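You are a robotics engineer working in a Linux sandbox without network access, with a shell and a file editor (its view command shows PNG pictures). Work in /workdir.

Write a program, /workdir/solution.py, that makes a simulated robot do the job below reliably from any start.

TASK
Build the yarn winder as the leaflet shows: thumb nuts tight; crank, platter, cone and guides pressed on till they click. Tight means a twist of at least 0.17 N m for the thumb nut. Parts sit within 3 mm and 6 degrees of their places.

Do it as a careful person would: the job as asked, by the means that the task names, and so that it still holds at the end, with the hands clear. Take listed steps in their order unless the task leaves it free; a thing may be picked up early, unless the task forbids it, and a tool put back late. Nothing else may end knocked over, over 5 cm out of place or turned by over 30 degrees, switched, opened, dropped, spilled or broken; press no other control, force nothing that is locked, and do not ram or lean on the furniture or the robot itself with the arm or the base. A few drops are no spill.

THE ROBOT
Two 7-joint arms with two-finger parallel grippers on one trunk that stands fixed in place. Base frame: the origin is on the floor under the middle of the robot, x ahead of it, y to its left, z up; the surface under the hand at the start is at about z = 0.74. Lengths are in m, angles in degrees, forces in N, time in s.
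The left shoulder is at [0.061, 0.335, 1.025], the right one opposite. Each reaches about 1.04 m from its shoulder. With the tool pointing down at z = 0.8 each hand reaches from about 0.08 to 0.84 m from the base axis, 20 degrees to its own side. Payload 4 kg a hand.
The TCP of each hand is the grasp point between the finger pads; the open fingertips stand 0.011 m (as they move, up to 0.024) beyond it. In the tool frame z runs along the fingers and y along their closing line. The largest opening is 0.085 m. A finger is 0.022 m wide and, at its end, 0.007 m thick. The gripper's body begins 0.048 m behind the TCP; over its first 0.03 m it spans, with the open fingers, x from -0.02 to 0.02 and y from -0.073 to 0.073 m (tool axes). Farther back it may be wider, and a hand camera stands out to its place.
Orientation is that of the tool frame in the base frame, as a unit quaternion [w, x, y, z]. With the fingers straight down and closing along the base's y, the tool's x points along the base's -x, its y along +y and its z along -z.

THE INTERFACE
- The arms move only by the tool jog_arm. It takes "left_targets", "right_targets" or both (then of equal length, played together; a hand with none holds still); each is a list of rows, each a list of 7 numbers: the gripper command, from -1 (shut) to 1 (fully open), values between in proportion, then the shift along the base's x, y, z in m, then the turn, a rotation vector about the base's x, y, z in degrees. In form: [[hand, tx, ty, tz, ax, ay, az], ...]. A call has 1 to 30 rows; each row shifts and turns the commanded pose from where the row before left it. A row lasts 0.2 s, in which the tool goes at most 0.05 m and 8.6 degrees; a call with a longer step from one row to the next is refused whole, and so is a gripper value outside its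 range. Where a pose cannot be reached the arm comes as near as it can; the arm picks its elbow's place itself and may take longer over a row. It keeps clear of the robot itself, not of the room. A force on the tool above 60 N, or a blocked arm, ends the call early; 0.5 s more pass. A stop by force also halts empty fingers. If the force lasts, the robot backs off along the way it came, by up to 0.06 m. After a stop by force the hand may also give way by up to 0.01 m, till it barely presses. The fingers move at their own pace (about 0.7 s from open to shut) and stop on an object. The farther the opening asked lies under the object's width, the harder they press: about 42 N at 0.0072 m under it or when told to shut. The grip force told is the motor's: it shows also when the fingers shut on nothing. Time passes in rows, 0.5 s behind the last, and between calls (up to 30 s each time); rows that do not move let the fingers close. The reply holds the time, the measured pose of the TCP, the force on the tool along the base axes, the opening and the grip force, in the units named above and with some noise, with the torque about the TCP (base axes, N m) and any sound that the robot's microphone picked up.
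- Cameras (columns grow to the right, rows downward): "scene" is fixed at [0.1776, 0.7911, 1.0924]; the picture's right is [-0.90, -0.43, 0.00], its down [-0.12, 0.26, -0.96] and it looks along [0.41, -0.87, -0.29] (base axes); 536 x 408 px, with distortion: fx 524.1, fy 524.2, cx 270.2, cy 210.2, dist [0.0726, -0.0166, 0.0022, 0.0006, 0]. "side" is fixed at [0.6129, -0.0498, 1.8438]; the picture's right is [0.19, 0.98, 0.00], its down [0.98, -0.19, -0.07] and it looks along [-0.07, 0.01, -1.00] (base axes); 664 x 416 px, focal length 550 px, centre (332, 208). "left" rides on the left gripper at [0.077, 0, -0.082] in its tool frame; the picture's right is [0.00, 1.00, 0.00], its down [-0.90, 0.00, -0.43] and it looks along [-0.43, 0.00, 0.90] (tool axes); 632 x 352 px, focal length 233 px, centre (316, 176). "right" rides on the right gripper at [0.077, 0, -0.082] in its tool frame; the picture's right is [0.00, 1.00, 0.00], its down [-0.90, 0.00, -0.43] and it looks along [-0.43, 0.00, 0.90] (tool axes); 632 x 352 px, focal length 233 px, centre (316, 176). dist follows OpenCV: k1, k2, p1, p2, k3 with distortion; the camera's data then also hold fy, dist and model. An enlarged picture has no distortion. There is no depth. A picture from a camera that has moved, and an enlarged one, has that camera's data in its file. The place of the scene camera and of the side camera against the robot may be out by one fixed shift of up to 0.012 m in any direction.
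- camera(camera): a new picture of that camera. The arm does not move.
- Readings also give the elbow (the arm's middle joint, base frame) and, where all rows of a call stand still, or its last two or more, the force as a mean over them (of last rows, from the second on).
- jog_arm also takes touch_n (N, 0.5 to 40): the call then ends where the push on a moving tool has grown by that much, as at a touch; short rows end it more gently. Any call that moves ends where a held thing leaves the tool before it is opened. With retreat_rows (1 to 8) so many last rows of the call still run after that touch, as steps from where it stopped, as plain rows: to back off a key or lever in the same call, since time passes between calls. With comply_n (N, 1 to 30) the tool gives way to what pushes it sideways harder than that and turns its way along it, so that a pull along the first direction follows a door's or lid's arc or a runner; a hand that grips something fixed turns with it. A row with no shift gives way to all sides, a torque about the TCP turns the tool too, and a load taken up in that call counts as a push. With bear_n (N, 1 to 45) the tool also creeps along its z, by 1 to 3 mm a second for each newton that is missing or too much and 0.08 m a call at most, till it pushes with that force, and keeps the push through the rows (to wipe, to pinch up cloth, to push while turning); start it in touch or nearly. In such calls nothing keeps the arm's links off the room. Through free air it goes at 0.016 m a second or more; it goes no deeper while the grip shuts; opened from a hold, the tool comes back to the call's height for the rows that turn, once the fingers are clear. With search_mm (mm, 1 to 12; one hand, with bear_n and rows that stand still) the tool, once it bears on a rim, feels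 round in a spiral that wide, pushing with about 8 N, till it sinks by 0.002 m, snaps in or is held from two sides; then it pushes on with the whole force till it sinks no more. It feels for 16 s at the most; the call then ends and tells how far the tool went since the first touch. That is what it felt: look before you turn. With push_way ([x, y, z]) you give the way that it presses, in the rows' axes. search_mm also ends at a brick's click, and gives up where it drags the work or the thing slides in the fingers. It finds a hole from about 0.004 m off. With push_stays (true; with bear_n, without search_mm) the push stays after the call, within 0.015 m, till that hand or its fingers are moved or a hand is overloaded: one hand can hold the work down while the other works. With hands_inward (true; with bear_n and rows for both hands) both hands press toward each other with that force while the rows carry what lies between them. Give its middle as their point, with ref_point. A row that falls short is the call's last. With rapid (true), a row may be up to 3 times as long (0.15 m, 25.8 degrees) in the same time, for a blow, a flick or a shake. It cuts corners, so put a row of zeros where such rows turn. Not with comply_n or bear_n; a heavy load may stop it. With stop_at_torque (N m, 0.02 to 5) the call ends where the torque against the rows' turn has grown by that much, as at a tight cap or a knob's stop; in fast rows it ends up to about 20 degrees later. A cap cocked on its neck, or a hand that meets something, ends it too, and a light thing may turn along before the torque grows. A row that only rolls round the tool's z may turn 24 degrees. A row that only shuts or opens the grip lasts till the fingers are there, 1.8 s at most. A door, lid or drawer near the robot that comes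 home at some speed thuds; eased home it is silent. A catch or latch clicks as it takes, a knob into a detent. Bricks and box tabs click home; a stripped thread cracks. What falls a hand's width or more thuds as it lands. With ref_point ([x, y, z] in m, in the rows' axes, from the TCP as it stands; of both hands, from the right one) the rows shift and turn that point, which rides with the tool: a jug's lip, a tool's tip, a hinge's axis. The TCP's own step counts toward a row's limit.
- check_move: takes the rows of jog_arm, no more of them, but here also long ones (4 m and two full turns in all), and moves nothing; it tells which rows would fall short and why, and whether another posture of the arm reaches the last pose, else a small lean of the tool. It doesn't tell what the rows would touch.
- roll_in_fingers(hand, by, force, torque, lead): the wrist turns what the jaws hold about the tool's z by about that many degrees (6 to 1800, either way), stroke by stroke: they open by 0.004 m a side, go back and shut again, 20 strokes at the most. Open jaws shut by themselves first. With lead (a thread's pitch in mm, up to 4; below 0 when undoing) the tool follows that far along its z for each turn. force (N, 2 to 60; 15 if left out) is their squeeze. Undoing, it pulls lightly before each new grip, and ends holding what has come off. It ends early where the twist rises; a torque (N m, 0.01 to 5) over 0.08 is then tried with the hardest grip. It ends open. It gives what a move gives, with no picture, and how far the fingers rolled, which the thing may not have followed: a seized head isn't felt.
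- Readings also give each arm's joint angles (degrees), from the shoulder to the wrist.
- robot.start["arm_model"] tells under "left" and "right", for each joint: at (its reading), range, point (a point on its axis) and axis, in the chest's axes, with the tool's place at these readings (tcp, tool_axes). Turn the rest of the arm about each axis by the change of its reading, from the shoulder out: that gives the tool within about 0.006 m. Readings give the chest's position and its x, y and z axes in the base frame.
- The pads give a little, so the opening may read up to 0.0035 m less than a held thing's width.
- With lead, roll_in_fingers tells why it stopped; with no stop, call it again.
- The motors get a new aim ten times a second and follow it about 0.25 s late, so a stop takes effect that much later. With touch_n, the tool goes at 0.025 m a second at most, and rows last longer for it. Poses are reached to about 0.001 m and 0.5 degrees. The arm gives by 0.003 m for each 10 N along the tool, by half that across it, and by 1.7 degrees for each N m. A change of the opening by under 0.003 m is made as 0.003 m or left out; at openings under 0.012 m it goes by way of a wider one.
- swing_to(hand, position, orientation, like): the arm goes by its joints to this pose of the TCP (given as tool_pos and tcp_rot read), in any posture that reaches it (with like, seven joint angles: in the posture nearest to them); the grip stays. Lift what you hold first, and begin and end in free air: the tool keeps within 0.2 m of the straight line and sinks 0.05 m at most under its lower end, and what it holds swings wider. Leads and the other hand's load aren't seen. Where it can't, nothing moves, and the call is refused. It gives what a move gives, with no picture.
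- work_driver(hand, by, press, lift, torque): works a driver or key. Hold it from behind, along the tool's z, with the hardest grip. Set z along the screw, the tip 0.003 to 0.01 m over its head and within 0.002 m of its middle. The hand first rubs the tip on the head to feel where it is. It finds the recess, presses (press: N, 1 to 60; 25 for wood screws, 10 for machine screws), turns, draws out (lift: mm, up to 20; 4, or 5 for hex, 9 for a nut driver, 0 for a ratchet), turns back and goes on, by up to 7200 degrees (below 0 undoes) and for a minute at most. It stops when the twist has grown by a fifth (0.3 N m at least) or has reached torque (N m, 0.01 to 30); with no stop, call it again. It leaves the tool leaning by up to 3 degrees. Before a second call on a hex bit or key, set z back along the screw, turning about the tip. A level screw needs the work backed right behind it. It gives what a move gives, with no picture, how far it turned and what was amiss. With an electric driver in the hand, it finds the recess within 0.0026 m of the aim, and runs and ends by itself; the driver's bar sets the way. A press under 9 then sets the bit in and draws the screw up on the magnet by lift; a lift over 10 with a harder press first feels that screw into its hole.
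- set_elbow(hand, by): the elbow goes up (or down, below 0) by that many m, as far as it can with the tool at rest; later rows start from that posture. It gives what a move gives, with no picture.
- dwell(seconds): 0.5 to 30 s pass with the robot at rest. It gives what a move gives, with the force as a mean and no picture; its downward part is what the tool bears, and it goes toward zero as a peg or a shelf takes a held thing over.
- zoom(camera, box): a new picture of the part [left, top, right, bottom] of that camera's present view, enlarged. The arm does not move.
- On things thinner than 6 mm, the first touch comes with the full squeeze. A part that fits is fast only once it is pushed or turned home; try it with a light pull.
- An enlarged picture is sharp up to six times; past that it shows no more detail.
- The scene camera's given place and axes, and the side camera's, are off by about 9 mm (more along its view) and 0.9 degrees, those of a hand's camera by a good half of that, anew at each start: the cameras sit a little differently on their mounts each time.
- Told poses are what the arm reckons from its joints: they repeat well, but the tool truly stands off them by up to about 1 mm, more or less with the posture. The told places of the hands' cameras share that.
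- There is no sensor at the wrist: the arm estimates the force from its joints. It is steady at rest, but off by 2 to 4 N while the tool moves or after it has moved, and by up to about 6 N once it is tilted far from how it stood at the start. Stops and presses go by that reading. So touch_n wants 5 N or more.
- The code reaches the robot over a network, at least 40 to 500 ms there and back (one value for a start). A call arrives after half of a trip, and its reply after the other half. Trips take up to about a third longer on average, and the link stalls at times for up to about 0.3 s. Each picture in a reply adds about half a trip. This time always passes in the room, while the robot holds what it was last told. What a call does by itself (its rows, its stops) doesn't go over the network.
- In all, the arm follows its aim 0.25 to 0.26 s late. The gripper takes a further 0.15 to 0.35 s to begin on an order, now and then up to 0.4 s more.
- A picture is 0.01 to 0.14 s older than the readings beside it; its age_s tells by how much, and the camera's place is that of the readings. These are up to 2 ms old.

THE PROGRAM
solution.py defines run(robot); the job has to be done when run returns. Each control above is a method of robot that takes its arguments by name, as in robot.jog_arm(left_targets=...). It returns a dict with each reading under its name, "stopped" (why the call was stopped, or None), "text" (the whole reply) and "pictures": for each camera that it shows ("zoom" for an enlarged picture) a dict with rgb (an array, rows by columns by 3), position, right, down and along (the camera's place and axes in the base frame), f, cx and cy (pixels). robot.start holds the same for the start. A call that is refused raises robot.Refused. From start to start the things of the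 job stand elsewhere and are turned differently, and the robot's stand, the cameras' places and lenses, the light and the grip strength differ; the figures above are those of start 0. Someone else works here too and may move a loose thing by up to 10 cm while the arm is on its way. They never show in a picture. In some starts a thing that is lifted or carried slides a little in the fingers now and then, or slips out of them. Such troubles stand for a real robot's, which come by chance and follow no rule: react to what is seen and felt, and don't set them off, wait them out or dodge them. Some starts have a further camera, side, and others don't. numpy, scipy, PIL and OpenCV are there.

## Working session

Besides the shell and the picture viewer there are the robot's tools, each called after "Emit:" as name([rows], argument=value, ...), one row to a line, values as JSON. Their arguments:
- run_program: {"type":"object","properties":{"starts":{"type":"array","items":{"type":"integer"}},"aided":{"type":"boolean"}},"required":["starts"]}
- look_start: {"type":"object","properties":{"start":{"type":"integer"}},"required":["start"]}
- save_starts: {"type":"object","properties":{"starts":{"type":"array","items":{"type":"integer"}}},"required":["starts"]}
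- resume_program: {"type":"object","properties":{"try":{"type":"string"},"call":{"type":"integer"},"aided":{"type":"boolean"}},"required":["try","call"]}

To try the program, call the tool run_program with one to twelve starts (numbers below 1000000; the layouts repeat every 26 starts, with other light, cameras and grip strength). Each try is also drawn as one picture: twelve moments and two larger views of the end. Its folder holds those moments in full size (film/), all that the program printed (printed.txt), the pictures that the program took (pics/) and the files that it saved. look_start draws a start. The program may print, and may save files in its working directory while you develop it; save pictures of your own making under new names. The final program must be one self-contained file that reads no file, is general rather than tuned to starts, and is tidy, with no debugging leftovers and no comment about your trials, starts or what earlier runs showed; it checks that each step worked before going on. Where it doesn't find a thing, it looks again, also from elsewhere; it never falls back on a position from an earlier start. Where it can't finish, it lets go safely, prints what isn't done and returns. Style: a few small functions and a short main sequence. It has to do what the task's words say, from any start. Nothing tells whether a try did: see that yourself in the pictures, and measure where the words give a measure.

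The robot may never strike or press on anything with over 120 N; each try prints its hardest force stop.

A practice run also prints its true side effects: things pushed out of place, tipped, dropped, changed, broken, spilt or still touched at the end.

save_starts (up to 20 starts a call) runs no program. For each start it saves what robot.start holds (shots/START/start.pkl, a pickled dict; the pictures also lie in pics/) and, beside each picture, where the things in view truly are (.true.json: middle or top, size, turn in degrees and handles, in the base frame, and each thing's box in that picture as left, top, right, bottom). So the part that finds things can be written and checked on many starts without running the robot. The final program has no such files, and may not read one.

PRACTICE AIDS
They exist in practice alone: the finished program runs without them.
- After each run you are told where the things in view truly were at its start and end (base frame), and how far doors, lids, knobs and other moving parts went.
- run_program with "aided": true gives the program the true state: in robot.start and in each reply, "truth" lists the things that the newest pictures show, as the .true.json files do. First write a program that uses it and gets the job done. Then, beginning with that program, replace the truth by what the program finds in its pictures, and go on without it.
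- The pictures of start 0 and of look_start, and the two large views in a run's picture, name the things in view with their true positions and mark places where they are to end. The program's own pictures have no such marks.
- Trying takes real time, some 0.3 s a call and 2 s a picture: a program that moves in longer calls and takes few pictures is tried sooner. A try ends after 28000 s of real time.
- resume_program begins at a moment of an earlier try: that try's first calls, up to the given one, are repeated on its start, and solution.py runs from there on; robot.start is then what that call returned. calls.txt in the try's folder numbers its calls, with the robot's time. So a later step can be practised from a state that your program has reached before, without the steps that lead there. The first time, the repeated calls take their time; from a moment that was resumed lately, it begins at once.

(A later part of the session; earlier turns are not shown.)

View /tmp/a.png

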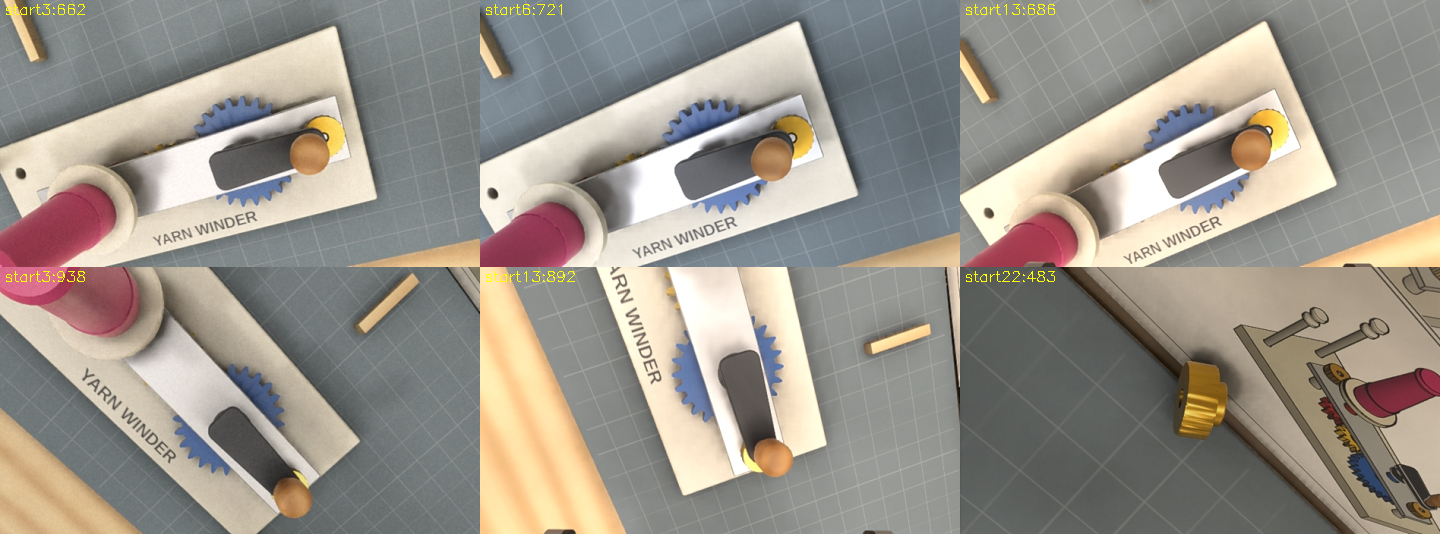

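```bash
cd /workdir; ls; wc -l src/*; ls dev runs | head -80
```

```text
__pycache__
dev
pics
runs
shots
solution.py
src
start0
  119 src/10_geometry.py
  175 src/20_kit.py
  166 src/30_vision.py
  158 src/40_hand.py
   79 src/50_calib.py
  201 src/60_search.py
  163 src/65_plan.py
  113 src/70_bench.py
  301 src/80_work.py
   54 src/90_main.py
 1529 total
dev:
base.py
build.sh
cal0.pkl
cal0.py
chain.py
col.py
collect.py
dims.py
e1.py
e2.py
e3.py
e4.py
e5.py
e6.py
final.py
fit0.py
geo.py
geo2.py
geo3.py
grip0.py
harness.py
kin.py
last.py
lastz.py
mk.py
mkset.py
mont.py
off.py
pics.py
set
show.py
sub.py
tclose.py
tfirst.py
tguess.py
tplan.py
tr.py
tsearch.py
tset.py

runs:
003_start0
004_start0
005_start0
006_start0
006_start1
006_start12
006_start15
006_start2
006_start3
007_start0
007_start12
007_start15
007_start2
008_start1
008_start10
008_start11
008_start13
008_start14
008_start3
008_start4
008_start5
008_start6
008_start7
008_start8
008_start9
009_start1
009_start3
010_start1
010_start3
010_start5
011_start1
011_start12
011_start3
012_start3
013_start3
014_start3
015_start0
```

```bash
cd /workdir; cat src/60_search.py
```

```text
# ---------------------------------------------------------------- finding the parts

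LEVEL = (0.05, 0.05, 30)  # the doubt about the turn of a thing that stands flat
CELL = 6 * MM
DIRECTIONS = 12


def support(points):
    """The height of what lies under each point: base, board or table."""
    over = [((points > solid.min(0)) & (points < solid.max(0)))[..., :2].all(-1) for solid in (BASE.corners, BOARD)]
    return np.select(over, [0, BOARD_Z], TABLE_Z)


def spot_leaflet(views):
    """The leaflet as an obstacle, placed sideways by the stretch where its lower margin is seen."""
    line = MM * np.array([(212, y, -3) for y in range(-350, 351, 5)])
    votes = sum((read(view.mask(CREAM, STEEL), view.project(line)) - 0.4) * view.shows(view.project(line)) for view in views)
    middle = line[np.convolve(np.sign(votes), np.ones(85), "same").argmax()]
    return Hull(LEAFLET + middle * (0, 1, 0))


def haunts(part, views, taken):
    """The points of a grid over the working area that have the part's colour in most of the views that show them."""
    grid = np.mgrid[-0.3:0.33:CELL, -0.58:0.6:CELL, TABLE_Z + CELL / 2:0.125:CELL].reshape(3, -1).T
    shown, coloured = np.zeros((2, len(grid)))
    for view in views:
        pixels, size = view.project(grid), int(CELL * view.scale(view.at_height(view.centre, 0))) | 1
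        mask = cv2.morphologyEx(view.mask(*part.patches[0][0]), cv2.MORPH_OPEN, np.ones((3, 3)))
        clear = view.shows(pixels) & (read(view.silhouette([PRINT], np.eye(4)), pixels) == 0)
        shown += clear
        coloured += clear * read(cv2.dilate(mask, np.ones((size, size))), pixels)
    grid = grid[(coloured >= 2) & (coloured > 0.7 * shown)]
    for hull in taken:
        grid = grid[hull.distance(grid) > 3 * MM]
    return grid


def edge_map(view, part):
    """For each outward direction, how clearly an edge of the part runs near each pixel."""
    size = int(CELL * view.scale(view.at_height(view.centre, 0))) | 1
    own = 0.65 * size * cv2.GaussianBlur(view.mask(*part.colours), (0, 0), size / 2)
    across, down = (cv2.Sobel(np.dstack([view.rgb, own]), -1, 1 - k, k, scale=0.25) for k in (0, 1))
    layers = []
    for angle in np.linspace(0, 2 * np.pi, DIRECTIONS, endpoint=False).astype(np.float32):
        out, along = across * np.cos(angle) + down * np.sin(angle), down * np.cos(angle) - across * np.sin(angle)
        change = norm(out[..., :3], axis=2) - 1.5 * norm(along[..., :3], axis=2)
        clarity = np.clip((change - 6) / 20, 0, 1) * np.clip((0.7 if part.pale else 0.3) - out[..., 3], 0.1, 1)
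        layers.append(0.6 * cv2.blur(cv2.dilate(clarity, np.ones((size, size))), (size, size)) + 0.4 * np.clip(-out[..., 3], 0, 1))
    return np.dstack(layers)


def thinned(points, count):
    return points[::1 + len(points) // count]


def scan(part, turn, spots, maps):
    """The best score and pose of the part, turned thus, with its coloured middle at one of these neighbouring spots."""
    pose = frame(spots.mean(0) - apply(turn, part.marks.mean(0))) @ turn
    shifts, floors = spots - spots.mean(0), support(spots)
    height = apply(pose, part.corners)[:, 2].min() + shifts[:, 2] - floors
    afloat = np.where(floors == 0, np.abs(height - 0.022) / 0.05, np.maximum(-height / 0.012, height / 0.02))
    shifts, afloat = shifts[afloat < 1], afloat[afloat < 1]
    fills = np.array([np.mean([read(view.mask(*colours), view.project(apply(pose, thinned(marks, 12)) + shifts[:, None])).mean(1)
                               for colours, marks in part.patches], 0) for view, _ in maps])
    scores, kept = -0.15 * afloat ** 2, np.flatnonzero(fills.mean(0) > 0.35)
    if not len(kept):
        return 0, pose
    for k, (view, edge) in enumerate(maps):
        points, normals = (thinned(values, 30) for values in outline(view, part, pose, False))
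        if len(points) >= 8:
            layers = np.round(np.arctan2(normals[:, 1], normals[:, 0]) / (2 * np.pi) * DIRECTIONS).astype(int) % DIRECTIONS
            columns, rows = np.clip(view.project(points + shifts[kept, None]) + 0.5, 0, view.size - 1).astype(int).T
            scores[kept] += edge[rows.T, columns.T, layers].mean(1) * fills[k, kept] ** 0.5 / len(maps)
        kept = kept[np.argsort(-scores[kept])[:100 if k else None]]
    return scores.max(), frame(shifts[scores.argmax()]) @ pose


def circle(radius, step=9 * MM):
    """Angles all round, so that points at this radius lie about a step apart."""
    return np.linspace(0, 360, int(2 * np.pi * radius / step) + 1, endpoint=False)


def tumbles(part):
    """Turns that bring each side of a part to the top."""
    return [pitch(slope) @ spin(angle) for slope in np.linspace(0, 180, int(np.pi * part.radius / 0.009) + 4)
            for angle in circle(0 if part.round else part.radius * np.sin(np.radians(slope)), 14 * MM)]


def guesses(part, rests, views, taken):
    """The likeliest few rough poses: the part is tried in these ways, turned all round, wherever its colour shows."""
    spots, found, best = haunts(part, views, taken), [], []
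    maps = {view: edge_map(view, part) for view in views}
    tiles = np.unique(np.round(spots[:, :2] / 0.14), axis=0, return_inverse=True)[1].ravel()
    for here in (spots[tiles == tile] for tile in np.unique(tiles)):
        near = [(view, maps[view]) for view in showing(here, views)[:3]]
        for rest in rests if len(near) > 1 else ():
            reach = part.radius * np.sin(np.radians(tilt(rest))) if part.round else part.radius
            found += [scan(part, spin(angle) @ rest, here, near) for angle in circle(reach, 8 * MM)]
    for score, pose in sorted(found, key=lambda guess: -guess[0]):
        gaps = np.array([apart(part, pose, other) for other in best if abs(tilt(other) - tilt(pose)) < 25])
        if score > 0.15 and len(best) < 30 and np.all(gaps > part.radius / 3) and np.sum(gaps < 2 * part.radius) < 4:
            best.append(pose)
    note('scan', len(spots), len(np.unique(tiles)))
    return best


def colour_match(part, pose, views):
    """How well the part's colours fill its silhouette and, where they stand out from the base, end at its outline."""
    scores = []
    for view, (colours, marks) in product(views, part.patches):
        mask, pixels = view.mask(*colours), view.project(apply(pose, marks))
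        shown = view.shows(pixels)
        if shown.mean() > 0.6:
            middle = pixels.mean(0)
            hull = cv2.convexHull(np.float32(pixels))[:, 0] - middle
            ring = np.vstack([hull + (np.roll(hull, 1, 0) - hull) * share for share in (0, 0.33, 0.67)])
            ring += ring / (norm(ring, axis=1)[:, None] + 1e-9) * 4 * MM * view.scale(pose[:3, 3])
            around = mask * (1 - view.silhouette(BASE.flanks, np.eye(4))) if part.pale else mask
            inner = middle + 0.9 * (pixels[shown] - middle)
            scores.append(read(mask, inner).mean() - read(around, middle + ring).mean())
    return np.sum(scores) / (len(scores) + 0.3)


def hollowness(part, pose, views):
    """How much darker than their rims the holes are that would show at this pose, from 0 to 1."""
    scores = []
    for view in views:
        for hole in (part.top if apply(inv(pose), view.pose[:3, 3])[2] > part.middle[2] else part.bottom).holes:
            rings = (apply(pose, hole.mean(0) + size * (hole - hole.mean(0))) for size in (0.5, 1.35))
            inside, outside = (read(view.hsv[..., 2], view.project(ring)).mean() for ring in rings)
            scores.append(np.clip(4 * (1 - inside / (outside + 1)), 0, 1))
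    return np.sum(scores) / max(len(scores), 1)


def showing(points, views):
    """The five views, at most, that show these points largest."""
    views = [view for view in views if view.shows(view.project(points)).mean() > 0.6]
    return sorted(views, key=lambda view: norm(view.pose[:3, 3] - points.mean(0)) / view.f)[:5]


def fit(part, pose, views):
    """Refine a rough pose, with a gear's teeth turned to where the views show them."""
    views, turn = showing(apply(pose, part.marks), views), LEVEL if tilt(pose) < 1 else 30
    pose = refine(part, pose, views, (7, 5, 4, 3), (20, 0.1 if part.teeth else turn), fine=False)
    for _ in range(2 if part.teeth else 0):
        turned = [pose @ spin(angle) for angle in np.linspace(-180, 180, 8, endpoint=False) / part.teeth]
        pose = refine(part, max(turned, key=lambda p: agreement(part, p, views)), views, (3, 2, 2), (20, turn))
    return refine(part, pose, views, slack=(20, turn))


def sunk(part, pose):
    """How deep a pose puts the part into what lies under it."""
    corners = apply(pose, part.corners)
    return (np.minimum(support(corners), part.seat[2, 3] if tilt(pose) < 15 else 0) - corners[:, 2]).max()


def credit(part, pose, views, obstacles):
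    """How well a pose fits the views; less if the part would float or be sunk, or was missed there."""
    views = showing(apply(pose, part.marks), views)
    misfit = max(sunk(part, pose), clearance(apply(pose, part.skin), obstacles))
    missed = sum(apart(part, pose, before) < 5 * MM for before, _ in part.misses)
    score = agreement(part, pose, views) * np.clip(colour_match(part, pose, views) / 0.75, 0, 1) ** 0.5
    if part.twin is not None:
        score += 0.12 * (hollowness(part, pose, views) - hollowness(part, pose @ part.twin, views))
    return score - max(misfit - 1.5 * MM, 0) / 0.02 - 0.08 * missed - 0.03 * (tilt(pose) > 1)


def settle(part, guess, views, obstacles):
    """Fit a guess, also free to tilt and turned into its twin, and fit the best once more. Returns credit and pose."""
    def rated(guesses):
        poses = [fit(part, pose, views) for pose in guesses]
        return [(credit(part, pose, views, obstacles), pose) for pose in poses]

    found = rated([guess] + [guess @ pitch(2)] * bool(tilt(guess) < 1))
    if part.twin is not None:
        found += rated([found[0][1] @ part.twin])
    score, pose = max(found, key=lambda item: item[0])
    return max([(score, pose)] + rated([pose] * bool(0.35 < score < 0.85)), key=lambda item: item[0])


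def search(part, views, others, obstacles, least):
    """The pose that best explains the views, or None: as last known, else as the part stands steadily, else any."""
    taken = [Hull(apply(other.pose, solid)) for other in others for solid in other.body]
    best, found = least, None
    for rests in (None, part.stands, part.leans or tumbles(part)):
        for guess in guesses(part, rests, views, taken) if rests else [part.pose] * (part.pose is not None):
            score, pose = settle(part, guess, views, obstacles)
            if score > best and clearance(apply(pose, part.marks.mean(0))[None], taken) > 0:
                best, found = score, pose
        if best > 0.75:
            break
    note('search', part.name, found, 'hint' if rests is None else 'stands' if rests is part.stands else 'any', best)
    return found


def apart(part, pose, other):
    """How far two poses of a part lie from each other, at the worst of its ends; a round part's spin doesn't count."""
    ends = np.outer((part.corners[:, 2].min(), part.corners[:, 2].max()), UP) if part.round else part.corners
    return norm(apply(pose, ends) - apply(other, ends), axis=1).max()
```

```bash
cd /workdir; cat src/10_geometry.py src/20_kit.py
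```

```text
"""Builds the yarn winder in the order of its leaflet.

The hand cameras are calibrated on the winder's base. Each part is then found by its colour, located by
fitting its outline, picked up, measured again in the fingers and set on its seat. A part that lies badly
is first stood up on a free spot. Poses are 4 x 4 matrices in m; the kit's drawings are in mm.
"""
from contextlib import suppress
from dataclasses import dataclass, field, replace
from functools import cache
from itertools import product

import cv2
import numpy as np
from numpy.linalg import inv, norm
from scipy.optimize import least_squares
from scipy.spatial import ConvexHull
from scipy.spatial.transform import Rotation

MM = 0.001
UP = np.array([0.0, 0.0, 1.0])


class Failure(Exception):
    """The job can't be finished."""


class Setback(Failure):
    """A step did not work out; it can be tried again."""


# ---------------------------------------------------------------- geometry

def frame(shift=(0, 0, 0), turn=(0, 0, 0)):
    """The pose with this origin and this rotation vector (degrees)."""
    pose = np.eye(4)
    pose[:3, :3] = cv2.Rodrigues(np.radians(turn))[0]
    pose[:3, 3] = shift
    return pose


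def spin(degrees):
    return frame(turn=(0, 0, degrees))


def pitch(degrees):
    return frame(turn=(0, degrees, 0))


def nudged(pose, shift=(0, 0, 0), turn=(0, 0, 0)):
    """The pose shifted, and turned about its own origin, in the axes that it is given in."""
    return frame(pose[:3, 3] + shift, turn) @ frame(-pose[:3, 3]) @ pose


def turn_between(start, end):
    return Rotation.from_matrix(end[:3, :3] @ start[:3, :3].T).as_rotvec(degrees=True)


def tilt(pose):
    return np.degrees(np.arccos(np.clip(pose[2, 2], -1, 1)))


def heading(vector):
    return np.degrees(np.arctan2(vector[1], vector[0]))


def wrapped(angle, period=360):
    return (angle + period / 2) % period - period / 2


def apply(pose, points):
    return np.asarray(points) @ pose[:3, :3].T + pose[:3, 3]


def lathe(*profile, x=0, y=0):
    """The corners of a convex body of revolution, from (radius, height) pairs in mm."""
    angles = np.linspace(0, 2 * np.pi, 36, endpoint=False)
    return MM * np.array([(x + r * np.cos(a), y + r * np.sin(a), z) for r, z in profile for a in angles])


def block(xs, ys, zs):
    return MM * np.array(list(product(xs, ys, zs)), float)


def slab(half_outline, zs):
    """The corners of a prism that is symmetric in y, from the (x, y) points of one half in mm."""
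    return MM * np.array([(x, side * y, z) for x, y in half_outline for side in (-1, 1) for z in zs], float)


class Hull:
    """A convex obstacle."""

    def __init__(self, corners):
        self.low, self.high = corners.min(0), corners.max(0)
        self.faces = np.unique(ConvexHull(corners).equations.round(5), axis=0)

    def distance(self, points):
        return (points @ self.faces[:, :3].T + self.faces[:, 3]).max(1)


def clearance(points, hulls, enough=0.04):
    """About the least distance from the points to the hulls, up to enough; below 0 inside one."""
    least, low, high = enough, points.min(0), points.max(0)
    for hull in hulls:
        if max((hull.low - high).max(), (low - hull.high).max()) < least:
            near = points[np.maximum(hull.low - points, points - hull.high).max(1) < least]
            least = hull.distance(near).min(initial=least)
    return least


def skin(solid, spacing):
    """Points spread over the surface of a convex solid."""
    points = []
    for corners in solid[ConvexHull(solid).simplices]:
        n = int(np.ptp(corners, axis=0).max() / spacing * 1.5) + 1
        points += [np.array([i, j, n - i - j]) @ corners / n for i in range(n + 1) for j in range(n + 1 - i)]
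    points = np.array(points)
    kept = np.unique(np.round(points / spacing), axis=0, return_index=True)[1]
    return np.vstack([points[kept], solid[::1 + len(solid) // 20]])

# ---------------------------------------------------------------- the kit

# Colours as ranges of hue (degrees), saturation and value, after white balance on the board.
BOARD_RGB = np.array([100.0, 110.0, 116.0])
RED = (-14, 14, 0.40, 1, 15, 999)
BLUE = (207, 232, 0.42, 1, 15, 999)
YELLOW = (41, 62, 0.52, 1, 30, 999)
BRASS = (37, 56, 0.52, 1, 25, 999)
GLINT = (46, 70, 0.25, 1, 190, 999)
PINK = (-42, -14, 0.35, 1, 25, 999)
CREAM = (10, 80, 0, 0.24, 125, 999)
WHITE = (0, 360, 0, 0.075, 190, 999)
STEEL = (0, 360, 0, 0.075, 105, 999)
CHARCOAL = (0, 360, 0, 0.10, 0, 95)
BLACK = (0, 360, 0, 0.30, 0, 48)
BEECH = (20, 33, 0.46, 1, 50, 999)


@dataclass
class Grip:
    """Where a part is pinched: along an upright line between two heights (mm, in the part's axes)."""
    width: float
    heights: tuple
    at: tuple = (0, 0)
    spins: tuple = (90,)  # directions in which the hand may stand; a round part needs only one


@dataclass
class Side:
    """The edges that show inside a part's outline, from above or from below."""
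    faces: list = ()  # flat faces, each in convex pieces
    holes: list = ()


@dataclass(eq=False)
class Part:
    """A part's drawing and seat, and where it was last seen."""
    name: str
    colours: list
    body: list  # convex solids
    grips: list = ()
    seat: np.ndarray = None  # its final pose, from the middle of the base's top
    lead_in: float = 0  # how far above its seat it meets its pin or hole
    stands: list = ()  # the ways in which it lies steadily, the likeliest first
    leans: list = ()  # the other ways in which it can come to lie, unless any will do
    detail: list = None  # a finer drawing than the body, where there is one
    top: Side = field(default_factory=Side)
    bottom: Side = field(default_factory=Side)
    flanks: list = field(default_factory=list)  # solids against which the outline is not to be trusted
    paint: list = None  # pairs of colours and solids, unless it is of one colour all over; it is spotted by the first
    twin: np.ndarray = None  # a turn after which it looks much the same
    teeth: int = 0
    round: bool = True
    fastening: str = None  # "thread" or "snap"
    play: float = 2.5 * MM  # how far above its seat it may stop before it is fastened
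    pose: np.ndarray = None
    misses: list = field(default_factory=list)  # its pose and the tool's, each time that the fingers failed to take it
    fast: bool = False
    done: bool = False

    def __post_init__(self):
        self.detail = self.detail or self.body
        self.corners = np.vstack(self.body)
        self.middle = (self.corners.min(0) + self.corners.max(0)) / 2
        self.radius = norm(self.corners - self.middle, axis=1).max()
        self.skin = np.vstack([skin(solid, 8 * MM) for solid in self.body])
        self.patches = [(colours, np.vstack([skin(solid, 5 * MM) for solid in solids]))
                        for colours, solids in self.paint or [(self.colours, self.body)]]
        self.marks = self.patches[0][1]
        self.pale = bool({CREAM, STEEL} & {*self.colours})  # it does not stand out from the base


def tipped(*angles):
    return [pitch(angle) for angle in angles]


def rolled(*angles):
    return [frame(turn=(side * angle, 0, 0)) for angle in angles for side in (-1, 1)]


def place(x, y, z, angle=0):
    return frame(MM * np.array([x, y, z]), angle * UP)


def gear(name, colour, teeth, y, stands, shaft=True):
    """A gear of module 3 with a hub and, on two of them, a shaft."""
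    r = 1.5 * teeth
    tooth = slab([(r - 3.5, 2.5), (r, 1.87), (r + 2.68, 0.67)], (0, 10))
    boss = [lathe((10.5, 0), (10.5, 19.5), (10.1, 19.9))] + [lathe((6.95, 0), (6.95, 48.9), (5.9, 50))] * shaft
    wheel = [lathe((r - 3.28, 0), (r - 3.28, 10))] + [apply(spin(360 * k / teeth), tooth) for k in range(teeth)]
    upper, lower = ([solid[np.isclose(solid[:, 2], z * MM)] for solid in wheel] for z in (10, 0))
    grips = [Grip(14, (21, 49)) if shaft else Grip(21, (11, 19.5)), Grip(2 * r + 5, (0, 10))]
    return Part(name, [colour], [lathe((r + 2.3, 0), (r + 2.3, 10))] + boss, grips, place(0, y, 2), 18 * MM, stands,
                detail=wheel + boss, twin=place(0, 0, 10) @ pitch(180), teeth=teeth,
                top=Side([upper]) if shaft else Side([upper, [lathe((10.3, 19.9))]], [lathe((3.25, 19.9))]),
                bottom=Side([lower], [lathe((3.25, 0))]))


def gear_plate():
    holes = [lathe((r, 6), y=y) for y, r in ((-96, 3.8), (-42, 7.8), (55, 7.8), (96, 3.8))]
    grips = [Grip(40, (0, 6), (0, y), (90, 270)) for y in (0, -20, 20)]
    body = [block((-20, 20), (-110, 110), (0, 6))]
    return Part("gear plate", [STEEL], body, grips, place(0, -18, 22), 30 * MM,
                tipped(0), rolled(10, 20) + tipped(-25, 25, -50, 50), twin=spin(180),
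                detail=[block((-20, 20), (-110, 110), (5.8, 6))], top=Side(holes=holes), flanks=body, round=False)


def thumb_nut(name, y):
    return Part(name, [BRASS, GLINT], [lathe((12.2, 4), (12.2, 14)), lathe((7, 0), (7, 4))], [Grip(24.5, (4, 14))],
                place(0, y, 28), 14 * MM, tipped(0, 90), twin=place(0, 0, 18) @ pitch(180),
                top=Side([[lathe((12, 14))]], [lathe((3.3, 14))]),
                bottom=Side([[lathe((12, 4))], [lathe((7, 0))]], [lathe((3.3, 0))]), fastening="thread", play=8.5 * MM)


def crank():
    hub = lathe((11.9, 0), (11.9, 12.2))
    arm = slab([(-11.9, 7.4), (-6, 12.3), (49, 8.4), (52.8, 7.4), (55.1, 3.3)], (12.2, 18.7))
    knob = lathe((4.3, 18.7), (9.7, 35.4), (9.15, 47.7), (7.1, 49.8), x=45.4)
    grips = [Grip(67, (12, 18.5), (21.6, 0), (90, 270)), Grip(24, (2, 18), spins=(0, 180)),
             Grip(19.2, (33, 48), (45.4, 0), range(0, 360, 30)), Grip(24, (1, 10), spins=(90, 270))]
    return Part("crank", [CHARCOAL, BLACK, BEECH], [hub, arm, knob], grips, place(0, -60, 40, -90), 12 * MM,
                rolled(90), paint=[([CHARCOAL, BLACK], [hub, arm]), ([BEECH], [knob])],
                round=False, fastening="snap", play=5 * MM)


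def platter():
    body = [lathe((30.3, 14), (30.3, 19), (29.3, 20)), lathe((9, 20), (9, 36), (8, 38)), lathe((12, 0), (12, 14))]
    grips = [Grip(18, (21, 36)), Grip(60.5, (14, 20)), Grip(24, (1, 13))]
    return Part("platter", [CREAM, WHITE], body, grips, place(0, 37, 40), 12 * MM, tipped(0, 141),
                twin=place(0, 0, 34) @ pitch(180), top=Side([[lathe((29.6, 19.8))], [lathe((8, 38))]]),
                bottom=Side([[lathe((29.2, 14))], [lathe((11.3, 0))]], [lathe((7.3, 0))]), fastening="snap", play=5 * MM)


def winding_cone():
    body = [lathe((19.1, 0), (19.1, 18.5)), lathe((18.5, 18.5), (13.3, 81.2)),
            lathe((13.3, 81.2), (15.6, 86), (14.8, 87.8), (13.6, 90.1))]
    return Part("winding cone", [PINK], body, [Grip(32, (52, 87)), Grip(36, (20, 50))], place(0, 37, 60), 18 * MM,
                tipped(92, 0), fastening="snap", play=5 * MM)


def yarn_guide(name, x):
    head = [lathe((4.95, 97), (8, 102.5), (8, 105.7), (7.4, 106.8)), lathe((5.9, 86.2), (8, 89.2), (8, 92.1), (4.95, 97))]
    return Part(name, [CREAM, STEEL], head + [lathe((4, 0), (4, 86.2))], [Grip(16, (88, 105)), Grip(8, (45, 80))], place(x, 122, -12), 12 * MM,
                tipped(87.5, 0), paint=[([CREAM, STEEL], head)], fastening="snap", play=7 * MM)


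def kit():
    """The parts in the order of the leaflet."""
    return [gear("idler gear", YELLOW, 14, -2.5, tipped(0, 90), shaft=False),
            gear("small gear", RED, 12, 37, tipped(0, 108)),
            gear("large gear", BLUE, 24, -60, tipped(0, 129)),
            gear_plate(), thumb_nut("left thumb nut", 78), thumb_nut("right thumb nut", -114),
            crank(), platter(), winding_cone(), yarn_guide("far yarn guide", 36), yarn_guide("near yarn guide", -36)]


BASE = Part("base", [CREAM, WHITE], [block((-59.8, 59.8), (-139.8, 139.8), (-1, -0.8))], round=False,
            top=Side(holes=[lathe((4.6, -0.5), x=x, y=122) for x in (-36, 36)]), flanks=[block((-60, 60), (-140, 140), (-16, -1))])

# What stands round the base, from the middle of its top.
TABLE_Z, BOARD_Z = -26 * MM, -16 * MM
LETTERING = block((-54, -41), (-55, 35), (0,))
BOARD = block((-115, 185), (-430, 430), (-60, -16))
LEAFLET = MM * np.array([(x, y, z) for x, z in ((184, -26), (372, 242), (400, 242), (400, -26)) for y in (-220, 220)])
PRINT = MM * np.array([(x, y, z) for x, z in ((228, 25), (385, 242)) for y in (-300, 300)])  # where its pictures may be
FIXTURES = [Hull(solid) for solid in (
    BOARD,
    block((-330, 400), (-900, 600), (-90, -26)),  # table
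    block((-60, 60), (-140, 140), (-20, 0)),  # base
    block((-115, 55), (-605, -505), (-30, -4)),  # tray
    block((-37, -13), (-362, -354), (-20, -4)),  # the crank's rest
    *[block((110, 160), (y - 7, y + 7), (-20, -4)) for y in (-81, 65)],  # the plate's rests
    *[lathe((12, -20), (12, 0), x=95, y=y) for y in (-375, 375)],  # the guides' holders
    *[lathe((4, -5), (4, 20), y=y) for y in (-60, -2.5, 37)],  # pins
    *[lathe((r, -5), (r, z), y=y) for y in (-114, 78) for r, z in ((7, 22), (3, 42))],  # studs
)]
```

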